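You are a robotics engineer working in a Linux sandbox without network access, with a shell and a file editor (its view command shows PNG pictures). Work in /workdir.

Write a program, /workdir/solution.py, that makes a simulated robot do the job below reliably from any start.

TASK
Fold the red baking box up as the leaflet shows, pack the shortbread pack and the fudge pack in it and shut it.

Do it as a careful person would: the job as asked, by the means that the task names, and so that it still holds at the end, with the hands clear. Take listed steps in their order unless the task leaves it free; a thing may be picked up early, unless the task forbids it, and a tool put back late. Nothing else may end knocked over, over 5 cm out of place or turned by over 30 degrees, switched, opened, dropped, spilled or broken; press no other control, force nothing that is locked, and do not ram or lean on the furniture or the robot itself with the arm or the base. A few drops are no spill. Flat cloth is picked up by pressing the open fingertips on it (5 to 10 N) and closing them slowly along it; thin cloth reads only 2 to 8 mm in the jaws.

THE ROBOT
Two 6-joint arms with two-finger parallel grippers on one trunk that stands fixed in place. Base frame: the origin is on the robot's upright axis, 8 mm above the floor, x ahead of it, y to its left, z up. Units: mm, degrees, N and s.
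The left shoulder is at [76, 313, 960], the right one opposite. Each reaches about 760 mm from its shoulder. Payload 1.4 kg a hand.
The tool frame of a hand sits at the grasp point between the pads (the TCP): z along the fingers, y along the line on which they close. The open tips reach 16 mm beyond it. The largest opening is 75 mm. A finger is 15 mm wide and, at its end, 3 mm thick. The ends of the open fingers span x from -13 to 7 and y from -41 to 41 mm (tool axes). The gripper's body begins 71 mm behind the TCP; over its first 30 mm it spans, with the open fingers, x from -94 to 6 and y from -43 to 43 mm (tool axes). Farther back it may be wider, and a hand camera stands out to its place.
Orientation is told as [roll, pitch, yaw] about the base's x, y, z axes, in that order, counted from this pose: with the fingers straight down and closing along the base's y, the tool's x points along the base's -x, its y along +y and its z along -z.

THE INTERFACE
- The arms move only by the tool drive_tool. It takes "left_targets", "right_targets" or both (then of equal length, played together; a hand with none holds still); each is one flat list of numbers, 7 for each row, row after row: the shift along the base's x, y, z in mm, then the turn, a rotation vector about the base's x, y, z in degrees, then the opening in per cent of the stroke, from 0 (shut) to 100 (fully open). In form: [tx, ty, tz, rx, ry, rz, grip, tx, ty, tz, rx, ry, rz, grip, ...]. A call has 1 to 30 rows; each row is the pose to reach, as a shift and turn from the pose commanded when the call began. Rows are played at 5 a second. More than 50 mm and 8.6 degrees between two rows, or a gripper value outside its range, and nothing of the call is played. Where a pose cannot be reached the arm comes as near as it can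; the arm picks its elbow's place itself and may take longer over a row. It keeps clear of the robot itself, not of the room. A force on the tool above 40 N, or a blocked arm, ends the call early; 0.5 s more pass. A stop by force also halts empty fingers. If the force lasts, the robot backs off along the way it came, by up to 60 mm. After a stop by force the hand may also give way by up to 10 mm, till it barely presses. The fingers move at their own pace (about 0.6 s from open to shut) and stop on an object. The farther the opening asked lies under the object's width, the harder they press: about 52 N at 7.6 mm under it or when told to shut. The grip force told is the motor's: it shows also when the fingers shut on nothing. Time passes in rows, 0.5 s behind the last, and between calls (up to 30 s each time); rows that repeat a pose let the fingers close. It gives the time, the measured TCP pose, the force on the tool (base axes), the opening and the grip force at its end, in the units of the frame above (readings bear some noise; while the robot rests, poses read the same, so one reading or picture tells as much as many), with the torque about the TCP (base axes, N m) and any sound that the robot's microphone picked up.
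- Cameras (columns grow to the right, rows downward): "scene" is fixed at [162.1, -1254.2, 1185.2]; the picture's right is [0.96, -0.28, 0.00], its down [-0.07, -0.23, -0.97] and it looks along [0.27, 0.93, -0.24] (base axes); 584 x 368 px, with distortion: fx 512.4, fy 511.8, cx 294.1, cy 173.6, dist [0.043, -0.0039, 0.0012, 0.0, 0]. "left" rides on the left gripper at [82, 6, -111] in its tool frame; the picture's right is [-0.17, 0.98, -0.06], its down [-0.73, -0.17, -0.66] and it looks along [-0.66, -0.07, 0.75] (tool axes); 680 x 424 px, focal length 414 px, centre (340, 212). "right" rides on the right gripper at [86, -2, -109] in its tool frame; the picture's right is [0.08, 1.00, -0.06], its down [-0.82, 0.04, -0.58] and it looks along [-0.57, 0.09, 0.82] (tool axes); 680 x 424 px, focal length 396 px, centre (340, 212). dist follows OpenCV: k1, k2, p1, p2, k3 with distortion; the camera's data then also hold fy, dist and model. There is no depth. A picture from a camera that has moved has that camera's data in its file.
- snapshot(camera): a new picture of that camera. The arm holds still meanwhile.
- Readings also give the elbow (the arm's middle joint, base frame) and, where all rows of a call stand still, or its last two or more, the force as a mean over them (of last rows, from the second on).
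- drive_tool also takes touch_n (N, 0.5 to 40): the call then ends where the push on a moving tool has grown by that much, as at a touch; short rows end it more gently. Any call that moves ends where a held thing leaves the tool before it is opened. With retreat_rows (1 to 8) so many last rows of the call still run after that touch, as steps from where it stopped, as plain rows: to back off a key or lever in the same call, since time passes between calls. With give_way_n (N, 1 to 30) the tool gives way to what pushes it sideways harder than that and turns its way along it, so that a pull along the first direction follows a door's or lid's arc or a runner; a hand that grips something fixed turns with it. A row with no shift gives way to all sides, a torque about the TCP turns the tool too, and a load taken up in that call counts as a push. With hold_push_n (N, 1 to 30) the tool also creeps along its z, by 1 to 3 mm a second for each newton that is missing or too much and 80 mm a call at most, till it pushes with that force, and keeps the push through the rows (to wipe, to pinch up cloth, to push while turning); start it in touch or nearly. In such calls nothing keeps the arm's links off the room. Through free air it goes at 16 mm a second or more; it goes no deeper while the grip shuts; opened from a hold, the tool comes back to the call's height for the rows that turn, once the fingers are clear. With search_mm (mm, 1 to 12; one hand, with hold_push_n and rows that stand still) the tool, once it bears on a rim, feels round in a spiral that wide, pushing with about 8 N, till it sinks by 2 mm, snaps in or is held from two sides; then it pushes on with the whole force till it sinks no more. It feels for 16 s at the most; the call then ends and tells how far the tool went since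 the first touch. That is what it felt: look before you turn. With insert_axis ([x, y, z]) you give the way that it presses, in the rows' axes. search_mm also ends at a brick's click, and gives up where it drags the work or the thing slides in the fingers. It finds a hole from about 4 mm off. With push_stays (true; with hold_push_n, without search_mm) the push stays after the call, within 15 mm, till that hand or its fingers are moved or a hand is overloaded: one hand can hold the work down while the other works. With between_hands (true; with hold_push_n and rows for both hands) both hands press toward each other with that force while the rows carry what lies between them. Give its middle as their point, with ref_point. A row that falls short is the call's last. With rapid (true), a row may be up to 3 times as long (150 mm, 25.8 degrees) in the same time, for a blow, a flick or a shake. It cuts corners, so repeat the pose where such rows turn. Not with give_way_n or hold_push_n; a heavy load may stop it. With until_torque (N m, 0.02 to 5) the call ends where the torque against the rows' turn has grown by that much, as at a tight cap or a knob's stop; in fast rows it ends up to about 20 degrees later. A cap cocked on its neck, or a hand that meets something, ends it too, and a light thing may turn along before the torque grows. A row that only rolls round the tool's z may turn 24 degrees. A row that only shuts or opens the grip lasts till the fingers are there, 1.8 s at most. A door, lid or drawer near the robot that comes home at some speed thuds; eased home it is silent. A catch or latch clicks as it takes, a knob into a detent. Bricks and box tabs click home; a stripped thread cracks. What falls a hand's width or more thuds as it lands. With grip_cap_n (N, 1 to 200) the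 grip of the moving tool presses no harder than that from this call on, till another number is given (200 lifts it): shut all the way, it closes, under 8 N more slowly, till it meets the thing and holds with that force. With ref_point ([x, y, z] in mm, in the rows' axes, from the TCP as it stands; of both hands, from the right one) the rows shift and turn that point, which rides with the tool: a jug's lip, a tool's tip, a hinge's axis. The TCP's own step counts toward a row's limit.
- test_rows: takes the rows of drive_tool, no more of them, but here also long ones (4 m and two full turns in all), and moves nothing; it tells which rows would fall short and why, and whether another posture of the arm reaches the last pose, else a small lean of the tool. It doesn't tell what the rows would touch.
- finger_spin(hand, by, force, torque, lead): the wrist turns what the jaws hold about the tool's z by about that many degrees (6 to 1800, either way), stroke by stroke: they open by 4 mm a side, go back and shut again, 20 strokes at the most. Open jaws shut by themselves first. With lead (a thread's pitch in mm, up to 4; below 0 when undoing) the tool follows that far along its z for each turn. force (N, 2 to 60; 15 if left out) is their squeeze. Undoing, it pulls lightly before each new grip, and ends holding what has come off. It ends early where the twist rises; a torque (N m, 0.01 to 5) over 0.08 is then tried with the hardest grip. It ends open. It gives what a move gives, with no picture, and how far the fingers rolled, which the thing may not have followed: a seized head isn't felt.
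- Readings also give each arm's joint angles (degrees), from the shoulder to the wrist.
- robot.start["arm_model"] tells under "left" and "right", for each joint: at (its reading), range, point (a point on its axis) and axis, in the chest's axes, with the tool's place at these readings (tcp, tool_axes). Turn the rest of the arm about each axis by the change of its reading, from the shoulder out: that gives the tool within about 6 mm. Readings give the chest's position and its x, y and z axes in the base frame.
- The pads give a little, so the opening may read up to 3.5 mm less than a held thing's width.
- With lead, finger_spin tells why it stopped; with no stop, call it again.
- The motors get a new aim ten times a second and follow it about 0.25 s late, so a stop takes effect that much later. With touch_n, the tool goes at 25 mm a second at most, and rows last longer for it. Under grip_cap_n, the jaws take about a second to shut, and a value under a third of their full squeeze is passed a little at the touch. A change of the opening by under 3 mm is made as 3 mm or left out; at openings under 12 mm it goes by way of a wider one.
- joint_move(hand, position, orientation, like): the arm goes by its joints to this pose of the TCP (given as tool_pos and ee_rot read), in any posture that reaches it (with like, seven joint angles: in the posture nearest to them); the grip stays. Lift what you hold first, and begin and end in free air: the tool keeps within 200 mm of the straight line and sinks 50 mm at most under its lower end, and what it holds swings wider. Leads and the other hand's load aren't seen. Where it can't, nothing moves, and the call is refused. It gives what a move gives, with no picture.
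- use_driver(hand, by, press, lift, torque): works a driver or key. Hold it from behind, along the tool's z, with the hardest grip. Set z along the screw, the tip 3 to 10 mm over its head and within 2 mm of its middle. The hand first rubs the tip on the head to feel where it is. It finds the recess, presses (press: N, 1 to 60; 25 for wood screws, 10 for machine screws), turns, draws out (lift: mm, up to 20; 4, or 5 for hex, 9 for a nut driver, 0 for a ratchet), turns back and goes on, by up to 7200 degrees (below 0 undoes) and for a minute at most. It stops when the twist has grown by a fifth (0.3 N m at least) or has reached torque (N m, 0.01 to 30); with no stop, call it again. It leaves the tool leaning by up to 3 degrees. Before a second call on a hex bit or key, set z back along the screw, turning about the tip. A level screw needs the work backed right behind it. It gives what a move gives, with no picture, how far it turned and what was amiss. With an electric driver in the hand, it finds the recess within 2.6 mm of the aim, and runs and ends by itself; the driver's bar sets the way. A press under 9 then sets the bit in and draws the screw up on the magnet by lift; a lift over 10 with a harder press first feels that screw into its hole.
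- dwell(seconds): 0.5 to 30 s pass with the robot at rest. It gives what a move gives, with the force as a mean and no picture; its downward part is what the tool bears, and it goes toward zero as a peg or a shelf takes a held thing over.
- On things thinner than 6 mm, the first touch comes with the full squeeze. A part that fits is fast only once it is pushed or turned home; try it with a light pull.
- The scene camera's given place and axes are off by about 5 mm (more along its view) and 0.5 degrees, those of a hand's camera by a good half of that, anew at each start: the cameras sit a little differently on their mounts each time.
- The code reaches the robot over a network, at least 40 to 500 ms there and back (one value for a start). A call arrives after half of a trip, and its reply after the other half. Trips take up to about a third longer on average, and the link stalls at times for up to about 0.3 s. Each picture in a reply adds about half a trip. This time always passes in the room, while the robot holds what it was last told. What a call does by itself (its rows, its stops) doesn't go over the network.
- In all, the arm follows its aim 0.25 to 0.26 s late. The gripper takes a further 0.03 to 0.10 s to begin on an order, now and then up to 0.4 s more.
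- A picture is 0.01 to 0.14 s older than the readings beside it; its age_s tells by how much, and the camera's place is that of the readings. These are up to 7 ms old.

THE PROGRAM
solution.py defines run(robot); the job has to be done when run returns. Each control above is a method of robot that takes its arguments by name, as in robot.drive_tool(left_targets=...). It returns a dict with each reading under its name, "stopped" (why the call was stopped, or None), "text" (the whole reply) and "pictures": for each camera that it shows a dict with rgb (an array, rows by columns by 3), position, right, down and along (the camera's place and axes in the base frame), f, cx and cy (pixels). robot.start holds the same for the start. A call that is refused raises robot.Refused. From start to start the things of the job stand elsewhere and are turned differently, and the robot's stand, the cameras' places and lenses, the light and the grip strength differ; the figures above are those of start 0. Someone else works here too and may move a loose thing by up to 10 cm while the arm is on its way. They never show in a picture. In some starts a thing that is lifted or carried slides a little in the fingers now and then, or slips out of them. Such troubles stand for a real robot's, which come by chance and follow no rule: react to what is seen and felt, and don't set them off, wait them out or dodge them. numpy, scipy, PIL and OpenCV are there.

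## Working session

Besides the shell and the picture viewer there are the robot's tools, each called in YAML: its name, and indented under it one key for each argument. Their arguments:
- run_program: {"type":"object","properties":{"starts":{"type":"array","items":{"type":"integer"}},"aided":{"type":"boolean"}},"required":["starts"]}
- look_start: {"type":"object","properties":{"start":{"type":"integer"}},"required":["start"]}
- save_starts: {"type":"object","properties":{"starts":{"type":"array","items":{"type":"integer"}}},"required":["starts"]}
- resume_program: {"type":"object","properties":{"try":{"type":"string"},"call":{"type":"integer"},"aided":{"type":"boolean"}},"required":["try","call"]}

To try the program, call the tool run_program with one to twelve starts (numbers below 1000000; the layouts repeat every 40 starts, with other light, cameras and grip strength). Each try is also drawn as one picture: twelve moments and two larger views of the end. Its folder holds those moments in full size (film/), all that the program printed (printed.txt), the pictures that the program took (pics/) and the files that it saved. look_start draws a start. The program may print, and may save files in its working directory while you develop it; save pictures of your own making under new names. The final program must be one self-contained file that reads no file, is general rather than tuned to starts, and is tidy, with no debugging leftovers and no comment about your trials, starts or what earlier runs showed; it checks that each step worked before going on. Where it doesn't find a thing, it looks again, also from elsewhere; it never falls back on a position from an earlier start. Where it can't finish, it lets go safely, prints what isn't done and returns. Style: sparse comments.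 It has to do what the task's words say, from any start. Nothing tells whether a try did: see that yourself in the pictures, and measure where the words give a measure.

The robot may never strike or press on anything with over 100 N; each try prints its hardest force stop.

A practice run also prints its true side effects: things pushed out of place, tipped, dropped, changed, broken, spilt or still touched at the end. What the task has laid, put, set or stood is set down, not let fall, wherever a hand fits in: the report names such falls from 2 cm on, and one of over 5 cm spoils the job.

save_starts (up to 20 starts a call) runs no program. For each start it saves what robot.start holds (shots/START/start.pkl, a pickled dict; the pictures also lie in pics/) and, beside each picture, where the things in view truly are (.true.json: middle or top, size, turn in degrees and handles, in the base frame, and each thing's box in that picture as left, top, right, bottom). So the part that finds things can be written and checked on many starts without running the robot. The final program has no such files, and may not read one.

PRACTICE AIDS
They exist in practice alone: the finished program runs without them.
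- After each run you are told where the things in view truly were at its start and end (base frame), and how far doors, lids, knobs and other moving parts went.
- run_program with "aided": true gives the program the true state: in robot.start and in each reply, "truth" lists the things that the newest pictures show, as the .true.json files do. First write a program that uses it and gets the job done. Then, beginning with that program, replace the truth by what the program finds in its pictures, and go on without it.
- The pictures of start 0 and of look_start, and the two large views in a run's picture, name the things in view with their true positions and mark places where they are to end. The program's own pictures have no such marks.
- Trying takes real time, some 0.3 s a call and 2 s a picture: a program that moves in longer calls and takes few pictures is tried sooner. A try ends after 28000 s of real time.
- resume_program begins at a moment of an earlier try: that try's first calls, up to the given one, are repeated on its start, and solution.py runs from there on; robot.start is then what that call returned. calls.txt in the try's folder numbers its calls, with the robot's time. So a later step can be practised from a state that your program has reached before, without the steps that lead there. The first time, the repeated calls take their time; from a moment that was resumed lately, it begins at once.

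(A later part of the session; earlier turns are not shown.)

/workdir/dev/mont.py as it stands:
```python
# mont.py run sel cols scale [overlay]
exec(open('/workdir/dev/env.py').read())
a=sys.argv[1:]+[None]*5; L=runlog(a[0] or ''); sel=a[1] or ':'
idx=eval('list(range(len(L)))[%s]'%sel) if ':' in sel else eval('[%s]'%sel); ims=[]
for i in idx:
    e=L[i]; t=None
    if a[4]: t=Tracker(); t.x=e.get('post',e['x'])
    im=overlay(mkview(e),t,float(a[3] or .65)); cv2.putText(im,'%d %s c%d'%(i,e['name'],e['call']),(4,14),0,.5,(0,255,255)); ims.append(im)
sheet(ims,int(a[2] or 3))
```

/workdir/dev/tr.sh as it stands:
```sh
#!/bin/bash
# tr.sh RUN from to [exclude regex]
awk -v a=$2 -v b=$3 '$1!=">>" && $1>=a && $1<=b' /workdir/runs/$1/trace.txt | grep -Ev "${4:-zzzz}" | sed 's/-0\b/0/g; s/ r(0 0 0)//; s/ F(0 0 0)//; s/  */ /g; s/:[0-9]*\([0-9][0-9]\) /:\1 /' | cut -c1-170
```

run_program:
  starts: [45,47,48,49,50,52]
  aided: true

```text
start 45: the program ran to its end; ended at 820 s after 457 calls; force stops 0; side effects: baking box roll is still touched; picture: runs/073_start45/film.png
truly, at the start (base frame, mm): red baking box middle [448.0, 25.0, 738.0], turned -173.0 degrees; shortbread pack middle [440.0, -538.0, 746.0], turned -59.0 degrees; red baking box inside top [448.0, 23.0, 739.0], turned -173.0 degrees; fudge pack middle [615.0, 259.0, 746.0], turned -1.0 degrees; red baking box lid flap middle [489.0, -305.0, 738.0], turned to 0.0 degrees (shut 90.0, open 0.0); red baking box inner wall middle [427.0, 193.0, 738.0], turned to 0.0 degrees (shut 90.0, open 0.0); red baking box right lid wing middle [377.0, -216.0, 738.0], turned to 0.0 degrees (shut 90.0, open 0.0); red baking box wall top middle [430.0, 167.0, 738.0], turned to -0.0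 degrees (shut 90.0, open 0.0); red baking box front wall middle [434.0, 140.0, 738.0], turned to -0.0 degrees (shut 90.0, open 0.0); red baking box right front ear middle [324.0, 128.0, 738.0], turned to -0.0 degrees (shut 90.0, open 0.0); red baking box lid middle [476.0, -200.0, 738.0], turned to 0.0 degrees (shut 90.0, open 0.0); red baking box left front ear middle [543.0, 155.0, 738.0], turned to -0.0 degrees (shut 90.0, open 0.0)
truly, at the end (base frame, mm): red baking box middle [381.0, 28.0, 738.0], turned 179.0 degrees; shortbread pack middle [379.0, -13.0, 749.0], turned -1.0 degrees; red baking box inside top [381.0, 26.0, 739.0], turned 179.0 degrees; fudge pack middle [381.0, 58.0, 749.0], turned -2.0 degrees; red baking box wall top middle [384.0, 116.0, 786.0], turned to 89.6 degrees (shut 90.0, open 0.0); red baking box front wall middle [384.0, 120.0, 762.0], turned to 89.4 degrees (shut 90.0, open 0.0); red baking box inner wall middle [383.0, 112.0, 762.0], turned to 89.6 degrees (shut 90.0, open 0.0); red baking box left front ear middle [441.0, 115.0, 762.0], turned to 89.6 degrees (shut 90.0, open 0.0); red baking box lid flap middle [374.0, -295.0, 776.0], turned to 47.4 degrees (shut 90.0, open 0.0); red baking box left side middle [468.0, 26.0, 762.0], turned to 89.2 degrees (shut 90.0, open 0.0); red baking box right side middle [295.0, 30.0, 762.0], turned to 89.3 degrees (shut 90.0, open 0.0); red baking box right back ear middle [320.0, -59.0, 762.0], turned to 89.8 degrees (shut 90.0, open 0.0); red baking box left back ear middle [439.0, -62.0, 762.0], turned to 88.9 degrees (shut 90.0, open 0.0); red baking box lid middle [376.0, -198.0, 752.0], turned to -1.0 degrees (shut 90.0, open 0.0); red baking box back wall middle [379.0, -88.0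, 741.0], turned to 6.7 degrees (shut 90.0, open 0.0); red baking box right lid wing middle [295.0, -197.0, 771.0], turned to 92.0 degrees (shut 90.0, open 0.0)
truly, parts that move: red baking box lid flap turns from 90 (shut) to 0 (open) degrees: 0 at the start, 0 to 113.6 on the way, 47.4 at the end; red baking box inner wall turns from 90 (shut) to 0 (open) degrees: 0 at the start, 0 to 109.9 on the way, 89.6 at the end; red baking box right lid wing turns from 90 (shut) to 0 (open) degrees: 0 at the start, 0 to 172 on the way, 92 at the end; red baking box wall top turns from 90 (shut) to 0 (open) degrees: -0 at the start, -0 to 97.4 on the way, 89.6 at the end; red baking box front wall turns from 90 (shut) to 0 (open) degrees: -0 at the start, -0.1 to 90.5 on the way, 89.4 at the end; red baking box right front ear turns from 90 (shut) to 0 (open) degrees: -0 at the start, -76.5 to 170.8 on the way, 89.6 at the end; red baking box lid turns from 90 (shut) to 0 (open) degrees: 0 at the start, -1.4 to 13.7 on the way, -1 at the end; red baking box left front ear turns from 90 (shut) to 0 (open) degrees: -0 at the start, -43.3 to 168.7 on the way, 89.6 at the end

start 47: the program ran to its end; ended at 926 s after 561 calls; force stops 1, the hardest at 48 N; side effects: baking box is still touched; baking box back is still touched; baking box right dust is still touched; picture: runs/073_start47/film.png
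truly, at the start (base frame, mm): red baking box middle [456.0, -155.0, 735.0], turned 11.0 degrees; shortbread pack middle [413.0, -555.0, 743.0], turned -156.0 degrees; red baking box inside top [456.0, -154.0, 736.0], turned 11.0 degrees; fudge pack middle [485.0, 279.0, 743.0], turned 110.0 degrees; red baking box lid flap middle [394.0, 171.0, 735.0], turned to 0.0 degrees (shut 90.0, open 0.0); red baking box left front ear middle [369.0, -291.0, 735.0], turned to -0.0 degrees (shut 90.0, open 0.0); red baking box left lid wing middle [314.0, 51.0, 735.0], turned to 0.0 degrees (shut 90.0, open 0.0); red baking box lid middle [414.0, 67.0, 735.0], turned to 0.0 degrees (shut 90.0, open 0.0); red baking box inner wall middle [487.0, -322.0, 735.0], turned to 0.0 degrees (shut 90.0, open 0.0); red baking box right lid wing middle [512.0, 89.0, 735.0], turned to 0.0 degrees (shut 90.0, open 0.0); red baking box wall top middle [482.0, -296.0, 735.0], turned to -0.0 degrees (shut 90.0, open 0.0)
truly, at the end (base frame, mm): red baking box middle [439.0, 3.0, 735.0], turned 60.0 degrees; shortbread pack middle [413.0, -555.0, 743.0], turned -156.0 degrees; red baking box inside top [438.0, 3.0, 736.0], turned 60.0 degrees; fudge pack middle [416.0, 406.0, 743.0], turned -180.0 degrees; red baking box back wall middle [339.0, 61.0, 735.0], turned to -0.0 degrees (shut 90.0, open 0.0); red baking box right lid wing middle [284.0, 186.0, 764.0], turned to 94.1 degrees (shut 90.0, open 0.0); red baking box left back ear middle [333.0, -5.0, 759.0], turned to 91.1 degrees (shut 90.0, open 0.0); red baking box right back ear middle [392.0, 99.0, 759.0], turned to 88.5 degrees (shut 90.0, open 0.0); red baking box lid middle [244.0, 116.0, 745.0], turned to 6.6 degrees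 (shut 90.0, open 0.0); red baking box lid flap middle [154.0, 168.0, 763.0], turned to 16.4 degrees (shut 90.0, open 0.0); red baking box left side middle [396.0, -73.0, 759.0], turned to 89.2 degrees (shut 90.0, open 0.0); red baking box right side middle [483.0, 78.0, 759.0], turned to 89.2 degrees (shut 90.0, open 0.0); red baking box inner wall middle [513.0, -40.0, 759.0], turned to 89.2 degrees (shut 90.0, open 0.0); red baking box wall top middle [516.0, -42.0, 783.0], turned to 89.9 degrees (shut 90.0, open 0.0); red baking box front wall middle [519.0, -44.0, 759.0], turned to 89.4 degrees (shut 90.0, open 0.0); red baking box left lid wing middle [191.0, 30.0, 745.0], turned to 0.1 degrees (shut 90.0, open 0.0)
truly, parts that move: red baking box lid flap turns from 90 (shut) to 0 (open) degrees: 0 at the start, 0 to 29.9 on the way, 16.4 at the end; red baking box left front ear turns from 90 (shut) to 0 (open) degrees: -0 at the start, -75.6 to 170.4 on the way, 89.6 at the end; red baking box left lid wing turns from 90 (shut) to 0 (open) degrees: 0 at the start, 0 to 0.1 on the way, 0.1 at the end; red baking box lid turns from 90 (shut) to 0 (open) degrees: 0 at the start, 0 to 15 on the way, 6.6 at the end; red baking box inner wall turns from 90 (shut) to 0 (open) degrees: 0 at the start, 0 to 108.3 on the way, 89.2 at the end; red baking box right lid wing turns from 90 (shut) to 0 (open) degrees: 0 at the start, 0 to 112.2 on the way, 94.1 at the end; red baking box wall top turns from 90 (shut) to 0 (open) degrees: -0 at the start, -0 to 97.2 on the way, 89.9 at the end; red baking box left side turns from 90 (shut) to 0 (open) degrees: 0 at the start, 0 to 160.7 on the way, 89.2 at the end

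start 48: the program ran to its end; ended at 899 s after 498 calls; force stops 0; side effects: baking box roll is still touched; picture: runs/073_start48/film.png
truly, at the start (base frame, mm): red baking box middle [533.0, 206.0, 749.0], turned 156.0 degrees; shortbread pack middle [423.0, 441.0, 758.0], turned -175.0 degrees; red baking box inside top [532.0, 204.0, 751.0], turned 156.0 degrees; fudge pack middle [613.0, -307.0, 758.0], turned -61.0 degrees; red baking box right front ear middle [481.0, 358.0, 749.0], turned to -0.0 degrees (shut 90.0, open 0.0); red baking box lid flap middle [396.0, -97.0, 749.0], turned to 0.0 degrees (shut 90.0, open 0.0); red baking box right side middle [432.0, 251.0, 749.0], turned to 0.0 degrees (shut 90.0, open 0.0)
truly, at the end (base frame, mm): red baking box middle [388.0, 28.0, 749.0], turned 176.0 degrees; shortbread pack middle [390.0, 58.0, 761.0], turned 175.0 degrees; red baking box inside top [388.0, 27.0, 751.0], turned 176.0 degrees; fudge pack middle [388.0, -12.0, 761.0], turned 176.0 degrees; red baking box wall top middle [394.0, 117.0, 797.0], turned to 89.6 degrees (shut 90.0, open 0.0); red baking box front wall middle [394.0, 120.0, 774.0], turned to 89.4 degrees (shut 90.0, open 0.0); red baking box inner wall middle [394.0, 113.0, 774.0], turned to 89.6 degrees (shut 90.0, open 0.0); red baking box left front ear middle [451.0, 113.0, 774.0], turned to 89.6 degrees (shut 90.0, open 0.0); red baking box lid flap middle [366.0, -294.0, 788.0], turned to 48.8 degrees (shut 90.0, open 0.0); red baking box left side middle [474.0, 23.0, 774.0], turned to 89.3 degrees (shut 90.0, open 0.0); red baking box right back ear middle [322.0, -55.0, 774.0], turned to 90.1 degrees (shut 90.0, open 0.0);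 red baking box left back ear middle [441.0, -65.0, 774.0], turned to 87.2 degrees (shut 90.0, open 0.0); red baking box lid middle [373.0, -197.0, 764.0], turned to -1.0 degrees (shut 90.0, open 0.0); red baking box right lid wing middle [291.0, -192.0, 783.0], turned to 91.2 degrees (shut 90.0, open 0.0); red baking box left lid wing middle [453.0, -203.0, 783.0], turned to 94.0 degrees (shut 90.0, open 0.0); red baking box back wall middle [380.0, -87.0, 752.0], turned to 6.7 degrees (shut 90.0, open 0.0)
truly, parts that move: red baking box right front ear turns from 90 (shut) to 0 (open) degrees: -0 at the start, -47.6 to 172 on the way, 89.6 at the end; red baking box lid flap turns from 90 (shut) to 0 (open) degrees: 0 at the start, 0 to 111.2 on the way, 48.8 at the end; red baking box right side turns from 90 (shut) to 0 (open) degrees: 0 at the start, 0 to 153.1 on the way, 89.2 at the end; red baking box right back ear turns from 90 (shut) to 0 (open) degrees: 0 at the start, -47.6 to 172 on the way, 90.1 at the end; red baking box back wall turns from 90 (shut) to 0 (open) degrees: -0 at the start, -0 to 90.5 on the way, 6.7 at the end; red baking box right lid wing turns from 90 (shut) to 0 (open) degrees: 0 at the start, 0 to 172 on the way, 91.2 at the end; red baking box lid turns from 90 (shut) to 0 (open) degrees: 0 at the start, -1.5 to 13.7 on the way, -1 at the end; red baking box left lid wing turns from 90 (shut) to 0 (open) degrees: 0 at the start, 0 to 172 on the way, 94 at the end

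start 49: the program ran to its end; ended at 953 s after 502 calls; force stops 0; side effects: none; picture: runs/073_start49/film.png
truly, at the start (base frame, mm): red baking box middle [407.0, -95.0, 749.0], turned -2.0 degrees; shortbread pack middle [326.0, 438.0, 757.0], turned -100.0 degrees; red baking box inside top [407.0, -93.0, 750.0], turned -2.0 degrees; fudge pack middle [431.0, -373.0, 757.0], turned -23.0 degrees; red baking box lid flap middle [421.0, 237.0, 749.0], turned to 0.0 degrees (shut 90.0, open 0.0); red baking box inner wall middle [400.0, -265.0, 749.0], turned to 0.0 degrees (shut 90.0, open 0.0); red baking box left lid wing middle [316.0, 139.0, 749.0], turned to 0.0 degrees (shut 90.0, open 0.0); red baking box left front ear middle [292.0, -208.0, 749.0], turned to -0.0 degrees (shut 90.0, open 0.0); red baking box wall top middle [401.0, -238.0, 749.0], turned to -0.0 degrees (shut 90.0, open 0.0); red baking box lid middle [417.0, 131.0, 749.0], turned to 0.0 degrees (shut 90.0, open 0.0); red baking box front wall middle [402.0, -211.0, 749.0], turned to -0.0 degrees (shut 90.0, open 0.0); red baking box right lid wing middle [518.0, 130.0, 749.0], turned to 0.0 degrees (shut 90.0, open 0.0); red baking box right front ear middle [513.0, -217.0, 749.0], turned to -0.0 degrees (shut 90.0, open 0.0)
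truly, at the end (base frame, mm): red baking box middle [390.0, -30.0, 749.0], turned -5.0 degrees; shortbread pack middle [390.0, 11.0, 760.0], turned 174.0 degrees; red baking box inside top [391.0, -28.0, 750.0], turned -5.0 degrees; fudge pack middle [391.0, -59.0, 760.0], turned -5.0 degrees; red baking box wall top middle [383.0, -118.0, 797.0], turned to 89.4 degrees (shut 90.0, open 0.0); red baking box front wall middle [382.0, -121.0, 773.0], turned to 89.4 degrees (shut 90.0, open 0.0); red baking box inner wall middle [383.0, -114.0, 773.0], turned to 89.8 degrees (shut 90.0, open 0.0); red baking box right front ear middle [440.0, -123.0, 773.0], turned to 89.6 degrees (shut 90.0, open 0.0); red baking box lid flap middle [383.0, -110.0, 771.0], turned to 85.5 degrees (shut 90.0, open 0.0); red baking box left back ear middle [339.0, 63.0, 773.0], turned to 92.1 degrees (shut 90.0, open 0.0); red baking box back wall middle [399.0, 62.0, 773.0], turned to 87.9 degrees (shut 90.0, open 0.0); red baking box right back ear middle [458.0, 52.0, 773.0], turned to 92.1 degrees (shut 90.0, open 0.0); red baking box lid middle [391.0, -23.0, 793.0], turned to 94.3 degrees (shut 90.0, open 0.0); red baking box left side middle [304.0, -22.0, 773.0], turned to 89.7 degrees (shut 90.0, open 0.0); red baking box right side middle [477.0, -37.0, 773.0], turned to 89.7 degrees (shut 90.0, open 0.0); red baking box right lid wing middle [471.0, -33.0, 775.0], turned to 93.8 degrees (shut 90.0, open 0.0)
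truly, parts that move: red baking box lid flap turns from 90 (shut) to 0 (open) degrees: 0 at the start, 0 to 122.1 on the way, 85.5 at the end; red baking box inner wall turns from 90 (shut) to 0 (open) degrees: 0 at the start, 0 to 108.8 on the way, 89.8 at the end; red baking box left lid wing turns from 90 (shut) to 0 (open) degrees: 0 at the start, 0 to 172 on the way, 94.7 at the end; red baking box left front ear turns from 90 (shut) to 0 (open) degrees: -0 at the start, -37.1 to 170.9 on the way, 89.6 at the end; red baking box wall top turns from 90 (shut) to 0 (open) degrees: -0 at the start, -0 to 97.8 on the way, 89.4 at the end; red baking box lid turns from 90 (shut) to 0 (open) degrees: 0 at the start, 0 to 94.3 on the way, 94.3 at the end; red baking box front wall turns from 90 (shut) to 0 (open) degrees: -0 at the start, -0.1 to 90.5 on the way, 89.4 at the end; red baking box right lid wing turns from 90 (shut) to 0 (open) degrees: 0 at the start, 0 to 172 on the way, 93.8 at the end

start 50: the program ran to its end; ended at 877 s after 505 calls; force stops 1, the hardest at 49 N; side effects: baking box roll is still touched; picture: runs/073_start50/film.png
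truly, at the start (base frame, mm): red baking box middle [476.0, 0.0, 747.0], turned 13.0 degrees; shortbread pack middle [476.0, 563.0, 756.0], turned 38.0 degrees; red baking box inside top [475.0, 1.0, 749.0], turned 13.0 degrees; fudge pack middle [654.0, -297.0, 756.0], turned 36.0 degrees; red baking box lid flap middle [401.0, 323.0, 747.0], turned to 0.0 degrees (shut 90.0, open 0.0); red baking box left lid wing middle [326.0, 201.0, 747.0], turned to 0.0 degrees (shut 90.0, open 0.0); red baking box lid middle [425.0, 220.0, 747.0], turned to 0.0 degrees (shut 90.0, open 0.0); red baking box left front ear middle [394.0, -140.0, 747.0], turned to -0.0 degrees (shut 90.0, open 0.0); red baking box right lid wing middle [522.0, 246.0, 747.0], turned to 0.0 degrees (shut 90.0, open 0.0); red baking box inner wall middle [514.0, -166.0, 747.0], turned to 0.0 degrees (shut 90.0, open 0.0); red baking box wall top middle [508.0, -140.0, 747.0], turned to -0.0 degrees (shut 90.0, open 0.0)
truly, at the end (base frame, mm): red baking box middle [389.0, -28.0, 747.0], turned 4.0 degrees; shortbread pack middle [384.0, 12.0, 759.0], turned 5.0 degrees; red baking box inside top [389.0, -26.0, 749.0], turned 4.0 degrees; fudge pack middle [386.0, -57.0, 759.0], turned 5.0 degrees; red baking box wall top middle [396.0, -116.0, 796.0], turned to 89.6 degrees (shut 90.0, open 0.0); red baking box front wall middle [396.0, -119.0, 772.0], turned to 89.4 degrees (shut 90.0, open 0.0); red baking box inner wall middle [396.0, -112.0, 772.0], turned to 89.5 degrees (shut 90.0, open 0.0); red baking box right front ear middle [453.0, -112.0, 772.0], turned to 89.6 degrees (shut 90.0, open 0.0); red baking box lid flap middle [365.0, 294.0, 786.0], turned to 47.4 degrees (shut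 90.0, open 0.0); red baking box left side middle [303.0, -34.0, 772.0], turned to 89.2 degrees (shut 90.0, open 0.0); red baking box right side middle [476.0, -21.0, 772.0], turned to 89.2 degrees (shut 90.0, open 0.0); red baking box right back ear middle [442.0, 65.0, 772.0], turned to 90.2 degrees (shut 90.0, open 0.0); red baking box left back ear middle [323.0, 56.0, 772.0], turned to 88.3 degrees (shut 90.0, open 0.0); red baking box lid middle [372.0, 197.0, 762.0], turned to -1.0 degrees (shut 90.0, open 0.0); red baking box left lid wing middle [291.0, 192.0, 781.0], turned to 91.4 degrees (shut 90.0, open 0.0); red baking box back wall middle [380.0, 87.0, 750.0], turned to 6.7 degrees (shut 90.0, open 0.0)
truly, parts that move: red baking box lid flap turns from 90 (shut) to 0 (open) degrees: 0 at the start, 0 to 116.5 on the way, 47.4 at the end; red baking box left lid wing turns from 90 (shut) to 0 (open) degrees: 0 at the start, 0 to 172 on the way, 91.4 at the end; red baking box lid turns from 90 (shut) to 0 (open) degrees: 0 at the start, -1.6 to 14.6 on the way, -1 at the end; red baking box left front ear turns from 90 (shut) to 0 (open) degrees: -0 at the start, -70.1 to 170.3 on the way, 89.6 at the end; red baking box right lid wing turns from 90 (shut) to 0 (open) degrees: 0 at the start, 0 to 172 on the way, 91.8 at the end; red baking box inner wall turns from 90 (shut) to 0 (open) degrees: 0 at the start, 0 to 107.9 on the way, 89.5 at the end; red baking box wall top turns from 90 (shut) to 0 (open) degrees: -0 at the start, -0 to 95.5 on the way, 89.6 at the end; red baking box left back ear turns from 90 (shut) to 0 (open) degrees: 0 at the start, -70.1 to 172 on the way, 88.3 at the end

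start 52: the program ran to its end; ended at 856 s after 451 calls; force stops 0; side effects: baking box roll is still touched; picture: runs/073_start52/film.png
truly, at the start (base frame, mm): red baking box middle [361.0, -268.0, 733.0], turned -25.0 degrees; shortbread pack middle [422.0, -622.0, 742.0], turned -93.0 degrees; red baking box inside top [361.0, -266.0, 735.0], turned -25.0 degrees; fudge pack middle [643.0, 223.0, 742.0], turned -136.0 degrees; red baking box left lid wing middle [364.0, -17.0, 733.0], turned to 0.0 degrees (shut 90.0, open 0.0); red baking box left back ear middle [308.0, -117.0, 733.0], turned to 0.0 degrees (shut 90.0, open 0.0); red baking box lid middle [455.0, -62.0, 733.0], turned to 0.0 degrees (shut 90.0, open 0.0); red baking box back wall middle [409.0, -163.0, 733.0], turned to -0.0 degrees (shut 90.0, open 0.0); red baking box left side middle [260.0, -222.0, 733.0], turned to 0.0 degrees (shut 90.0, open 0.0); red baking box lid flap middle [499.0, 34.0, 733.0], turned to 0.0 degrees (shut 90.0, open 0.0); red baking box inner wall middle [290.0, -422.0, 733.0], turned to 0.0 degrees (shut 90.0, open 0.0); red baking box wall top middle [301.0, -398.0, 733.0], turned to -0.0 degrees (shut 90.0, open 0.0); red baking box right lid wing middle [548.0, -101.0, 733.0], turned to 0.0 degrees (shut 90.0, open 0.0); red baking box right back ear middle [509.0, -209.0, 733.0], turned to 0.0 degrees (shut 90.0, open 0.0); red baking box left front ear middle [211.0, -329.0, 733.0], turned to -0.0 degrees (shut 90.0, open 0.0); red baking box front wall middle [312.0, -373.0, 733.0], turned to -0.0 degrees (shut 90.0, open 0.0)
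truly, at the end (base frame, mm): red baking box middle [382.0, -29.0, 733.0], turned -1.0 degrees; shortbread pack middle [381.0, -59.0, 745.0], turned -1.0 degrees; red baking box inside top [382.0, -27.0, 735.0], turned -1.0 degrees; fudge pack middle [380.0, 12.0, 745.0], turned 179.0 degrees; red baking box wall top middle [380.0, -117.0, 781.0], turned to 89.4 degrees (shut 90.0, open 0.0); red baking box front wall middle [380.0, -121.0, 757.0], turned to 89.4 degrees (shut 90.0, open 0.0); red baking box inner wall middle [380.0, -113.0, 758.0], turned to 89.8 degrees (shut 90.0, open 0.0); red baking box right front ear middle [438.0, -118.0, 758.0], turned to 89.6 degrees (shut 90.0, open 0.0); red baking box lid flap middle [386.0, 295.0, 768.0], turned to 47.0 degrees (shut 90.0, open 0.0); red baking box right side middle [468.0, -30.0, 757.0], turned to 89.2 degrees (shut 90.0, open 0.0); red baking box left side middle [295.0, -27.0, 757.0], turned to 89.2 degrees (shut 90.0, open 0.0); red baking box right back ear middle [443.0, 59.0, 758.0], turned to 89.4 degrees (shut 90.0, open 0.0); red baking box left back ear middle [323.0, 61.0, 758.0], turned to 89.6 degrees (shut 90.0, open 0.0); red baking box lid middle [385.0, 197.0, 746.0], turned to -1.2 degrees (shut 90.0, open 0.0); red baking box back wall middle [383.0, 87.0, 736.0], turned to 6.0 degrees (shut 90.0, open 0.0); red baking box left lid wing middle [303.0, 200.0, 765.0], turned to 88.8 degrees (shut 90.0, open 0.0)
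truly, parts that move: red baking box left lid wing turns from 90 (shut) to 0 (open) degrees: 0 at the start, 0 to 172 on the way, 88.8 at the end; red baking box left back ear turns from 90 (shut) to 0 (open) degrees: 0 at the start, -74.9 to 171.4 on the way, 89.6 at the end; red baking box lid turns from 90 (shut) to 0 (open) degrees: 0 at the start, -1.6 to 13.9 on the way, -1.2 at the end; red baking box back wall turns from 90 (shut) to 0 (open) degrees: -0 at the start, -0 to 90.5 on the way, 6 at the end; red baking box left side turns from 90 (shut) to 0 (open) degrees: 0 at the start, 0 to 160.9 on the way, 89.2 at the end; red baking box lid flap turns from 90 (shut) to 0 (open) degrees: 0 at the start, 0 to 114.8 on the way, 47 at the end; red baking box inner wall turns from 90 (shut) to 0 (open) degrees: 0 at the start, 0 to 107 on the way, 89.8 at the end; red baking box wall top turns from 90 (shut) to 0 (open) degrees: -0 at the start, -0 to 97.3 on the way, 89.4 at the end
```

```bash
cd /workdir; cat > dev/o.sh <<'E'
#!/bin/bash
# o.sh N: out.txt of the last N runs, without the routine lines
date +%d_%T
for d in $(ls -d /workdir/runs/* | tail -${1:-1}); do echo "== $(basename $d)"; cut -c1-${2:-110} $d/out.txt | grep -Ev "turn_ear ...=(8[6-9]|9[0-4])|raise_front front=8[4-9]|roll_in front=90 rim=(7[6-9]|8.)|heard: click, click|seat front=89 rim=(89|90) .*c2|pack_in \(-?[0-4] (-2[5-9]|-3[0-3]|3[6-9]|4[0-3]) 1[12] |pick .*\)$" | sed -E 's/^[0-9]+ (pinch|bend) //; s/  +/ /g; s/-0\b/0/g' | tr '\n' '|' | sed 's/|  */|/g'; echo; done
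E
dev/o.sh 6
```

```text
04_18:05:59
== 073_start45
0 survey edge 294 -13 box (443 25 741 -173) off(-4 1 -3 0)|33 slide (-65 4 -7)(-1 2 1)|0+RS=21|RS=80|RS=88|0+LS=21|LS=80|LS=85|0+inner=8|0-flap=22|1+flap=22|222 fold_back back=30 lid=0 flap=23|0-RW=6|1+RW=30|RW=92|0-LW=7|1+LW=32|LW=59|LW=57|LW=94|flap=59|412 lift_lid back=0 lid=-1 flap=53|421 lift_lid back=7 lid=-1 flap=48|430 lift_lid back=6 lid=-1 flap=47|439 lift_lid back=6 lid=-1 flap=47|448 lift_lid back=7 lid=-1 flap=47|FAILED 457 shut the lid cannot be lifted|
== 073_start47
0 survey edge 246 -11 box (456 -161 738 10) off(2 6 -3 1)|34 slide (-77 132 -10)(11 -11 4)|48 slide (-14 18 -3)(0 7 2)|0-RS=9|1+RS=28|RS=79|RS=85|0+LS=21|LS=81|LS=88|0-inner=0|! 220 stopped in (right hand): force on tool passed its limit at 48 N (read|235 look#45 r pinch:1355 (-2 6 -1 1) inner=14/6|237 look#46 r pinch:1357 (-3 7 -1 1) inner=14/6|2+inner=9|0-flap=22|1+flap=22|295 look#53 l fold_back:1588 (-2 6 -1 0) back=14/2|267 fold_back back=0 lid=0 flap=23|0-RW=8|1+RW=32|RW=60|338 look#58 l inspect:996 LOST (-3 5 -1 5) RW=81/60|342 look#60 l inspect:996 LOST (-3 10 -1 1) RW=48/60|344 look#61 l seek_box:990 (-3 9 -1 1) RW=54/60|346 look#62 l inspect:996 LOST (-3 9 -1 1) RW=45/60|RW=60|RW=60|RW=60|RW=60|RW=60|RW=60|470 look#75 l inspect:996 LOST (13 6 1 8) RW=96/60|! 473 left : (: arm would meet robots body|! 493 left : (: arm would meet robots body|! 509 left : (: arm would meet robots body|! 525 left : (: arm would meet robots body|! 541 left : (: arm would meet robots body|! 561 left : (: arm would meet robots body|^^^^^^^^^^^^^^^^^^^^^^^^^^^^^^|RuntimeError: too many stops||
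== 073_start48
0 survey edge 278 6 box (535 205 750 155) off(2 0 -1 1)|14 pick shortbread None|41 slide (-155 -177 24)(-20 -21 -8)|56 slide (-24 -23 8)(-2 3 -2)|0+RS=21|RS=81|RS=87|0+LS=22|LS=81|LS=86|0+inner=8|0-flap=24|1+flap=24|242 fold_back back=31 lid=0 flap=25|0-RW=9|1+RW=33|RW=91|0-LW=5|1+LW=28|LW=60|LW=57|LW=94|flap=59|435 look#69 r pack_in:1328 LOST (4 1 -1 1)|453 lift_lid back=0 lid=-1 flap=50|462 lift_lid back=7 lid=-1 flap=48|471 lift_lid back=7 lid=-1 flap=48|480 lift_lid back=7 lid=-1 flap=48|489 lift_lid back=7 lid=-1 flap=49|FAILED 498 shut the lid cannot be lifted|
== 073_start49
0 survey edge 212 4 box (401 -93 750 -2) off(6 -2 -1 0)|18 slide (-22 65 2)(8 -3 1)|0-RS=0|1-RS=0|2-RS=6|3+RS=23|RS=79|RS=85|0-LS=7|1+LS=26|LS=84|0+inner=6|0-flap=17|1+flap=17|236 fold_back back=31 lid=0 flap=19|0-RW=5|1+RW=31|RW=94|0-LW=0|1-LW=0|2-LW=4|3-LW=17|4+LW=17|LW=21|LW=49|LW=95|flap=63|463 lift_lid back=0 lid=2 flap=58|472 swing_lid back=91 lid=59 flap=58|478 tuck back=88 lid=94 flap=86|END t=953 calls=502 pics=76|
== 073_start50
0 survey edge 274 14 box (476 0 749 13) off(0 0 -2 0)|18 slide (-97 -30 -13)(15 2 5)|32 slide (-19 -3 -5)(-1 0 2)|0-RS=7|1+RS=24|RS=79|RS=84|0+LS=22|LS=79|LS=87|! 196 stopped in (right hand): force on tool passed its limit at 49 N (read|1+inner=13|0-flap=18|1+flap=18|241 fold_back back=30 lid=0 flap=19|0-RW=1|1-RW=1|2-RW=11|3+RW=33|RW=60|RW=56|RW=92|0-LW=6|1+LW=28|LW=91|flap=60|416 pack_in (-5 -30 12 0)|460 lift_lid back=0 lid=-1 flap=56|469 lift_lid back=6 lid=-1 flap=51|478 lift_lid back=6 lid=-1 flap=48|487 lift_lid back=7 lid=-1 flap=48|496 lift_lid back=7 lid=-1 flap=47|FAILED 505 shut the lid cannot be lifted|
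== 073_start52
0 survey edge 224 -11 box (368 -264 736 -24) off(-5 -6 -3 -1)|18 slide (12 235 25)(1 -29 -6)|33 slide (-9 27 5)(-7 0 -1)|0-RS=7|1+RS=25|RS=81|RS=86|0+LS=22|LS=80|LS=88|0+inner=9|0-flap=24|1+flap=24|219 fold_back back=31 lid=0 flap=24|0-RW=4|1+RW=30|RW=70|RW=88|0+LW=28|LW=89|flap=60|351 pick shortbread None|406 lift_lid back=0 lid=-1 flap=53|415 lift_lid back=7 lid=-1 flap=48|424 lift_lid back=7 lid=-1 flap=48|433 lift_lid back=7 lid=-1 flap=48|442 lift_lid back=7 lid=-1 flap=47|FAILED 451 shut the lid cannot be lifted|
```

```bash
cd /workdir; dev/tr.sh 073_start47 205 221 'travel'; echo; dev/tr.sh 073_start47 284 298 'travel'; echo; dev/tr.sh 073_start47 320 338 travel; echo;  dev/tr.sh 073_start50 190 197 'travel'; echo; dev/tr.sh 073_start49 488 497 travel
```

```text
205 pinch:56 r (-2 -121 11) e(-2 0 -2) F(0 0 1) |3 w74/0 
206 look#42 r pinch:57 (-4 8 -1 1) inner=0/0
207 pinch:62 r (-2 -121 7) e(-2 0 -1) F(0 0 1) |3 w74/0 dB(-4 8 -1 1)
208 settle:21 r (3 -120 8) e(3 1 1) |4 w74/0 
209 settle:21 r (-3 -122 7) e(-3 -1 -1) r(0 1 0) |1 w74/0 
210 pinch:64 r (-1 -121 3) e(-1 0 0) r(-1 0 0) F(0 4 -22) |23 w74/0 
211 pinch:68 r (-2 -122 2) e(-2 -1 -1) F(0 4 -22) |24 w74/0 
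212 pinch:76 r (-2 -122 5) e(-1 -1 2) r(2 0 0) F(0 3 -22) |25 w39/0 
213 pinch:79 r (-2 -120 15) e(-2 1 0) |2 w74/0 
214 pinch:56 r (-1 -120 13) e(-1 1 0) F(0 0 2) |3 w74/0 
215 look#43 r pinch:57 (-4 7 -1 1) inner=1/0
216 pinch:62 r (0 -120 6) e(0 1 -1) F(0 0 1) |1 w74/0 
217 pinch:64 r (-1 -119 3) e(-1 2 0) F(0 4 -23) |26 w74/0 
218 pinch:68 r (-1 -118 3) e(0 1 0) F(0 4 -23) |23 w74/0 
219 pinch:76 r (-2 -120 5) e(-2 -1 3) r(0 1 0) F(0 5 -24) |26 w64/9 inner=24 rim=21 RFE=92 RS=90
220 pinch:79 r (-3 -159 22) F(0 0 -2) |1 w54/0 inner=6 rim=5 RFE=90 RS=86
221 withdraw:34 l (-22 48 75) e(0 8 -4) r(2 -1 -1) F(0 -1 1) |2 w0/36 RBE=85 dB(-2 7 -1 1)

284 pinch:64 l (0 281 2) e(0 -1 -1) F(0 -4 -22) |26 w74/0 
285 pinch:68 l (3 281 3) e(2 0 1) F(0 -4 -24) |24 w74/0 
286 pinch:76 l (2 282 5) e(2 1 3) r(-1 1 0) F(1 -4 -22) |24 w50/0 flap=22
287 pinch:79 l (-4 282 13) e(-4 -1 -1) r(0 1 0) F(0 0 2) |3 w74/0 
288 pinch:56 l (-2 282 12) e(-2 0 -1) F(0 0 1) |4 w74/0 
289 look#52 l pinch:57 (-3 4 -1 1) flap=22/22
290 fold_back:88 l (0 368 30) e(0 0 0) |4 w0/41 dB(-3 4 -1 1)
291 fold_back:88 l (2 341 2) e(2 6 2) r(1 -1 1) F(0 -5 -4) |7 w0/41 flap=23
292 fold_back:88 l (1 298 114) e(1 4 -2) r(1 0 0) F(0 -1 1) |3 w0/40 flap=30 lid=14 back=15
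293 fold_back:88 l (-2 41 226) e(-2 -2 0) r(0 1 0) F(0 -1 -1) |3 w0/40 back=2 flap=23
294 fold_back:88 l (0 255 235) e(0 0 0) F(0 0 -1) |3 w0/40 
296 fold_back:88 l (-3 291 3) e(-3 -1 1) F(0 0 -11) |15 w0/40 lid=0 back=0 dB(-2 6 -1 0)
297 withdraw:34 l (0 292 80) e(0 0 1) F(0 0 -1) |3 w0/41 lid=6 back=2
298 withdraw:34 l (0 292 98) e(0 0 -1) |2 w0/41 

320 settle:21 l (47 270 5) e(-5 2 -3) r(0 1 -1) F(0 0 1) |4 w74/0 lid=0
321 settle:21 l (50 267 8) e(-1 -1 1) |4 w74/0 lid=2
322 pinch:64 l (49 269 2) e(-3 1 0) r(0 1 0) F(-4 0 -22) |25 w73/0 lid=0
323 pinch:68 l (49 267 3) e(0 -2 0) F(-4 0 -23) |23 w73/0 
324 pinch:76 l (51 264 5) e(2 -4 2) r(-1 0 -1) F(-5 1 -22) |19 w56/6 RW=68
325 pinch:79 l (52 268 15) e(0 0 0) |7 w74/0 RW=32 lid=4
326 bend:05 l (128 268 8) e(2 0 1) |6 w74/0 lid=2
327 bend:07 l (92 265 24) e(-3 -3 -3) r(-1 1 0) F(-5 1 2) |8 w50/2 RW=77
328 settle:21 l (91 267 27) e(-4 -1 0) r(-1 1 0) F(-4 1 0) |3 w50/2 
329 bend:11 l (71 268 29) e(4 0 -1) r(0 -1 0) F(-7 0 1) |9 w20/3 RW=96 dB(-4 5 -1 4)
330 settle:21 l (69 268 30) e(2 0 0) F(-7 0 2) |11 w20/3 RW=98
331 bend:11 l (65 269 26) e(5 1 0) r(0 -1 0) F(-6 0 -1) |8 w13/3 RW=104
332 settle:21 l (59 270 25) e(-1 2 -1) F(-7 0 1) |6 w14/3 RW=112
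333 bend:11 l (58 270 22) e(2 2 -1) r(0 -1 0) F(-6 0 -1) |6 w13/3 lid=0
334 bend:14 l (66 269 7) e(13 1 1) r(0 -3 0) F(-3 0 -2) |5 w13/2 RW=94
335 bend:16 l (66 269 5) e(14 1 -1) r(0 -3 0) F(-4 0 -5) |5 w13/3 
336 bend:18 l (105 268 78) e(-1 0 -2) F(0 0 1) |3 w60/0 RW=60 lid=10

190 pinch:56 r (-1 -121 11) e(-1 0 -1) F(0 0 1) |3 w74/0 dB(-3 0 -2 0)
191 look#40 r pinch:57 (-3 0 -2 0) inner=1/0
192 pinch:62 r (0 -120 7) e(0 0 -1) |5 w74/0 
193 pinch:64 r (-4 -121 2) e(-4 0 -1) F(0 4 -22) |28 w74/0 
194 pinch:68 r (-3 -120 3) e(1 0 0) F(0 4 -23) |21 w74/0 
195 pinch:76 r (-4 -124 6) e(0 -3 3) F(0 5 -23) |26 w61/8 inner=24 rim=20
196 pinch:79 r (-5 -161 22) F(0 0 -1) |1 w51/0 inner=6 rim=4 RS=86
197 withdraw:34 l (-11 40 81) e(8 0 3) r(0 -2 0) F(-1 0 0) |2 w0/41 dB(-2 0 -1 0)

488 settle:21 r (-2 -26 94) e(-2 0 1) F(1 4 0) |8 w48/2 flap=110
489 tuck:47 r (-2 -33 72) e(-2 0 0) F(1 4 -1) |4 w48/2 lid=85
490 tuck:49 r (0 -37 54) e(0 -3 -9) r(-1 0 0) F(0 0 -2) |7 w47/0 flap=89 lid=91
491 tuck:50 r (0 -38 48) e(0 -2 -1) F(0 0 -3) |5 w44/0 flap=86 lid=93
492 settle:21 r (0 -37 46) e(0 -1 -3) F(0 0 -3) |2 w44/0 
493 settle:21 r (0 -37 47) e(0 -1 -3) F(0 0 -2) |5 w44/0 flap=86
494 settle:21 r (0 -36 49) e(0 0 -1) |6 w44/0 
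495 tuck:52 r (-3 -59 143) e(-3 0 3) F(0 -1 2) |5 w75/0 
496 tuck:53 l (2 174 110) e(2 3 0) F(0 -1 -2) |3 w0/42 
```

```bash
cd /workdir; python3 dev/mont.py 073_start47 52,53,54,56,58,60 3 .6 1; grep -n "back=\|lid=" runs/073_start47/trace.txt | sed -n 1,14p | cut -c1-130; grep "fold_back" runs/073_start50/trace.txt | cut -c1-130
```

```text
307:292 fold_back:1588 l (1 298 114) e(1 4 -2) r(1 -0 0) F(0 -1 1) |3 w0/40  flap=30 lid=14 back=15
308:293 fold_back:1588 l (-2 41 226) e(-2 -2 -0) r(-0 1 -0) F(0 -1 -1) |3 w0/40  back=2 flap=23
310:>> 295 look#53 l fold_back:1588  (-2 6 -1 0) back=14/2
311:296 fold_back:1588 l (-3 291 3) e(-3 -1 1) r(-0 0 0) F(0 0 -11) |15 w0/40  lid=-0 back=-0 dB(-2 6 -1 0)
312:>> 267 fold_back back=-0 lid=-0 flap=23
313:297 withdraw:934 l (-0 292 80) e(-0 0 1) r(-0 0 -0) F(0 -0 -1) |3 w0/41  lid=6 back=2
321:305 hold:1010 r (0 80 2) e(0 -0 -0) r(-0 -0 -0) F(-0 -0 -6) |8 w70/0  back=0 lid=7
325:310 pinch:1356 l (50 268 13) e(-2 -0 0) r(-0 -0 0) F(-0 0 1) |2 w75/0  lid=4
327:312 pinch:1362 l (51 268 8) e(-0 0 0) r(0 0 0) F(0 -0 -0) |2 w75/0  lid=2 dB(-3 6 -1 1)
328:313 pinch:1364 l (48 267 2) e(-3 -1 -1) r(-0 0 -0) F(-4 0 -22) |25 w75/0  lid=-0
331:316 pinch:1379 l (51 268 15) e(-0 -0 0) r(0 0 -0) F(0 0 -0) |7 w74/0  lid=4
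335:319 pinch:1362 l (56 267 9) e(5 -1 2) r(-0 -1 0) F(-0 0 -1) |2 w74/0  lid=2 dB(-5 4 -1 1)
336:320 settle:721 l (47 270 5) e(-5 2 -3) r(0 1 -1) F(-0 -0 1) |4 w74/0  lid=0
337:321 settle:721 l (50 267 8) e(-1 -1 1) r(0 0 0) F(0 -0 0) |4 w74/0  lid=2
265 fold_back:1588 l (-1 369 30) e(-1 1 0) r(1 -0 -0) F(0 -0 0) |6 w0/44  dB(-3 -2 -1 -0)
266 fold_back:1588 l (0 344 2) e(0 9 1) r(1 -0 1) F(0 -6 -5) |10 w0/44 
267 fold_back:1588 l (1 300 115) e(1 5 -1) r(1 -0 0) F(0 -2 1) |3 w0/44  flap=30 lid=15 back=15
268 fold_back:1588 l (-1 41 227) e(-1 -1 -0) r(-1 1 -0) F(0 -1 -1) |7 w0/44  flap=21 lid=14 back=90 LBE=90
269 fold_back:1588 l (-0 255 233) e(-0 0 -2) r(-0 0 0) F(-0 0 1) |2 w0/44  LBE=88 flap=19 back=30 lid=-1
270 look#50 l fold_back:1588  (-3 -0 -1 -0) back=30/30
271 fold_back:1588 l (-4 292 2) e(-4 -0 0) r(-0 1 0) F(0 0 -10) |14 w0/44  dB(-3 -0 -1 -0)
>> 241 fold_back back=30 lid=-0 flap=19
```

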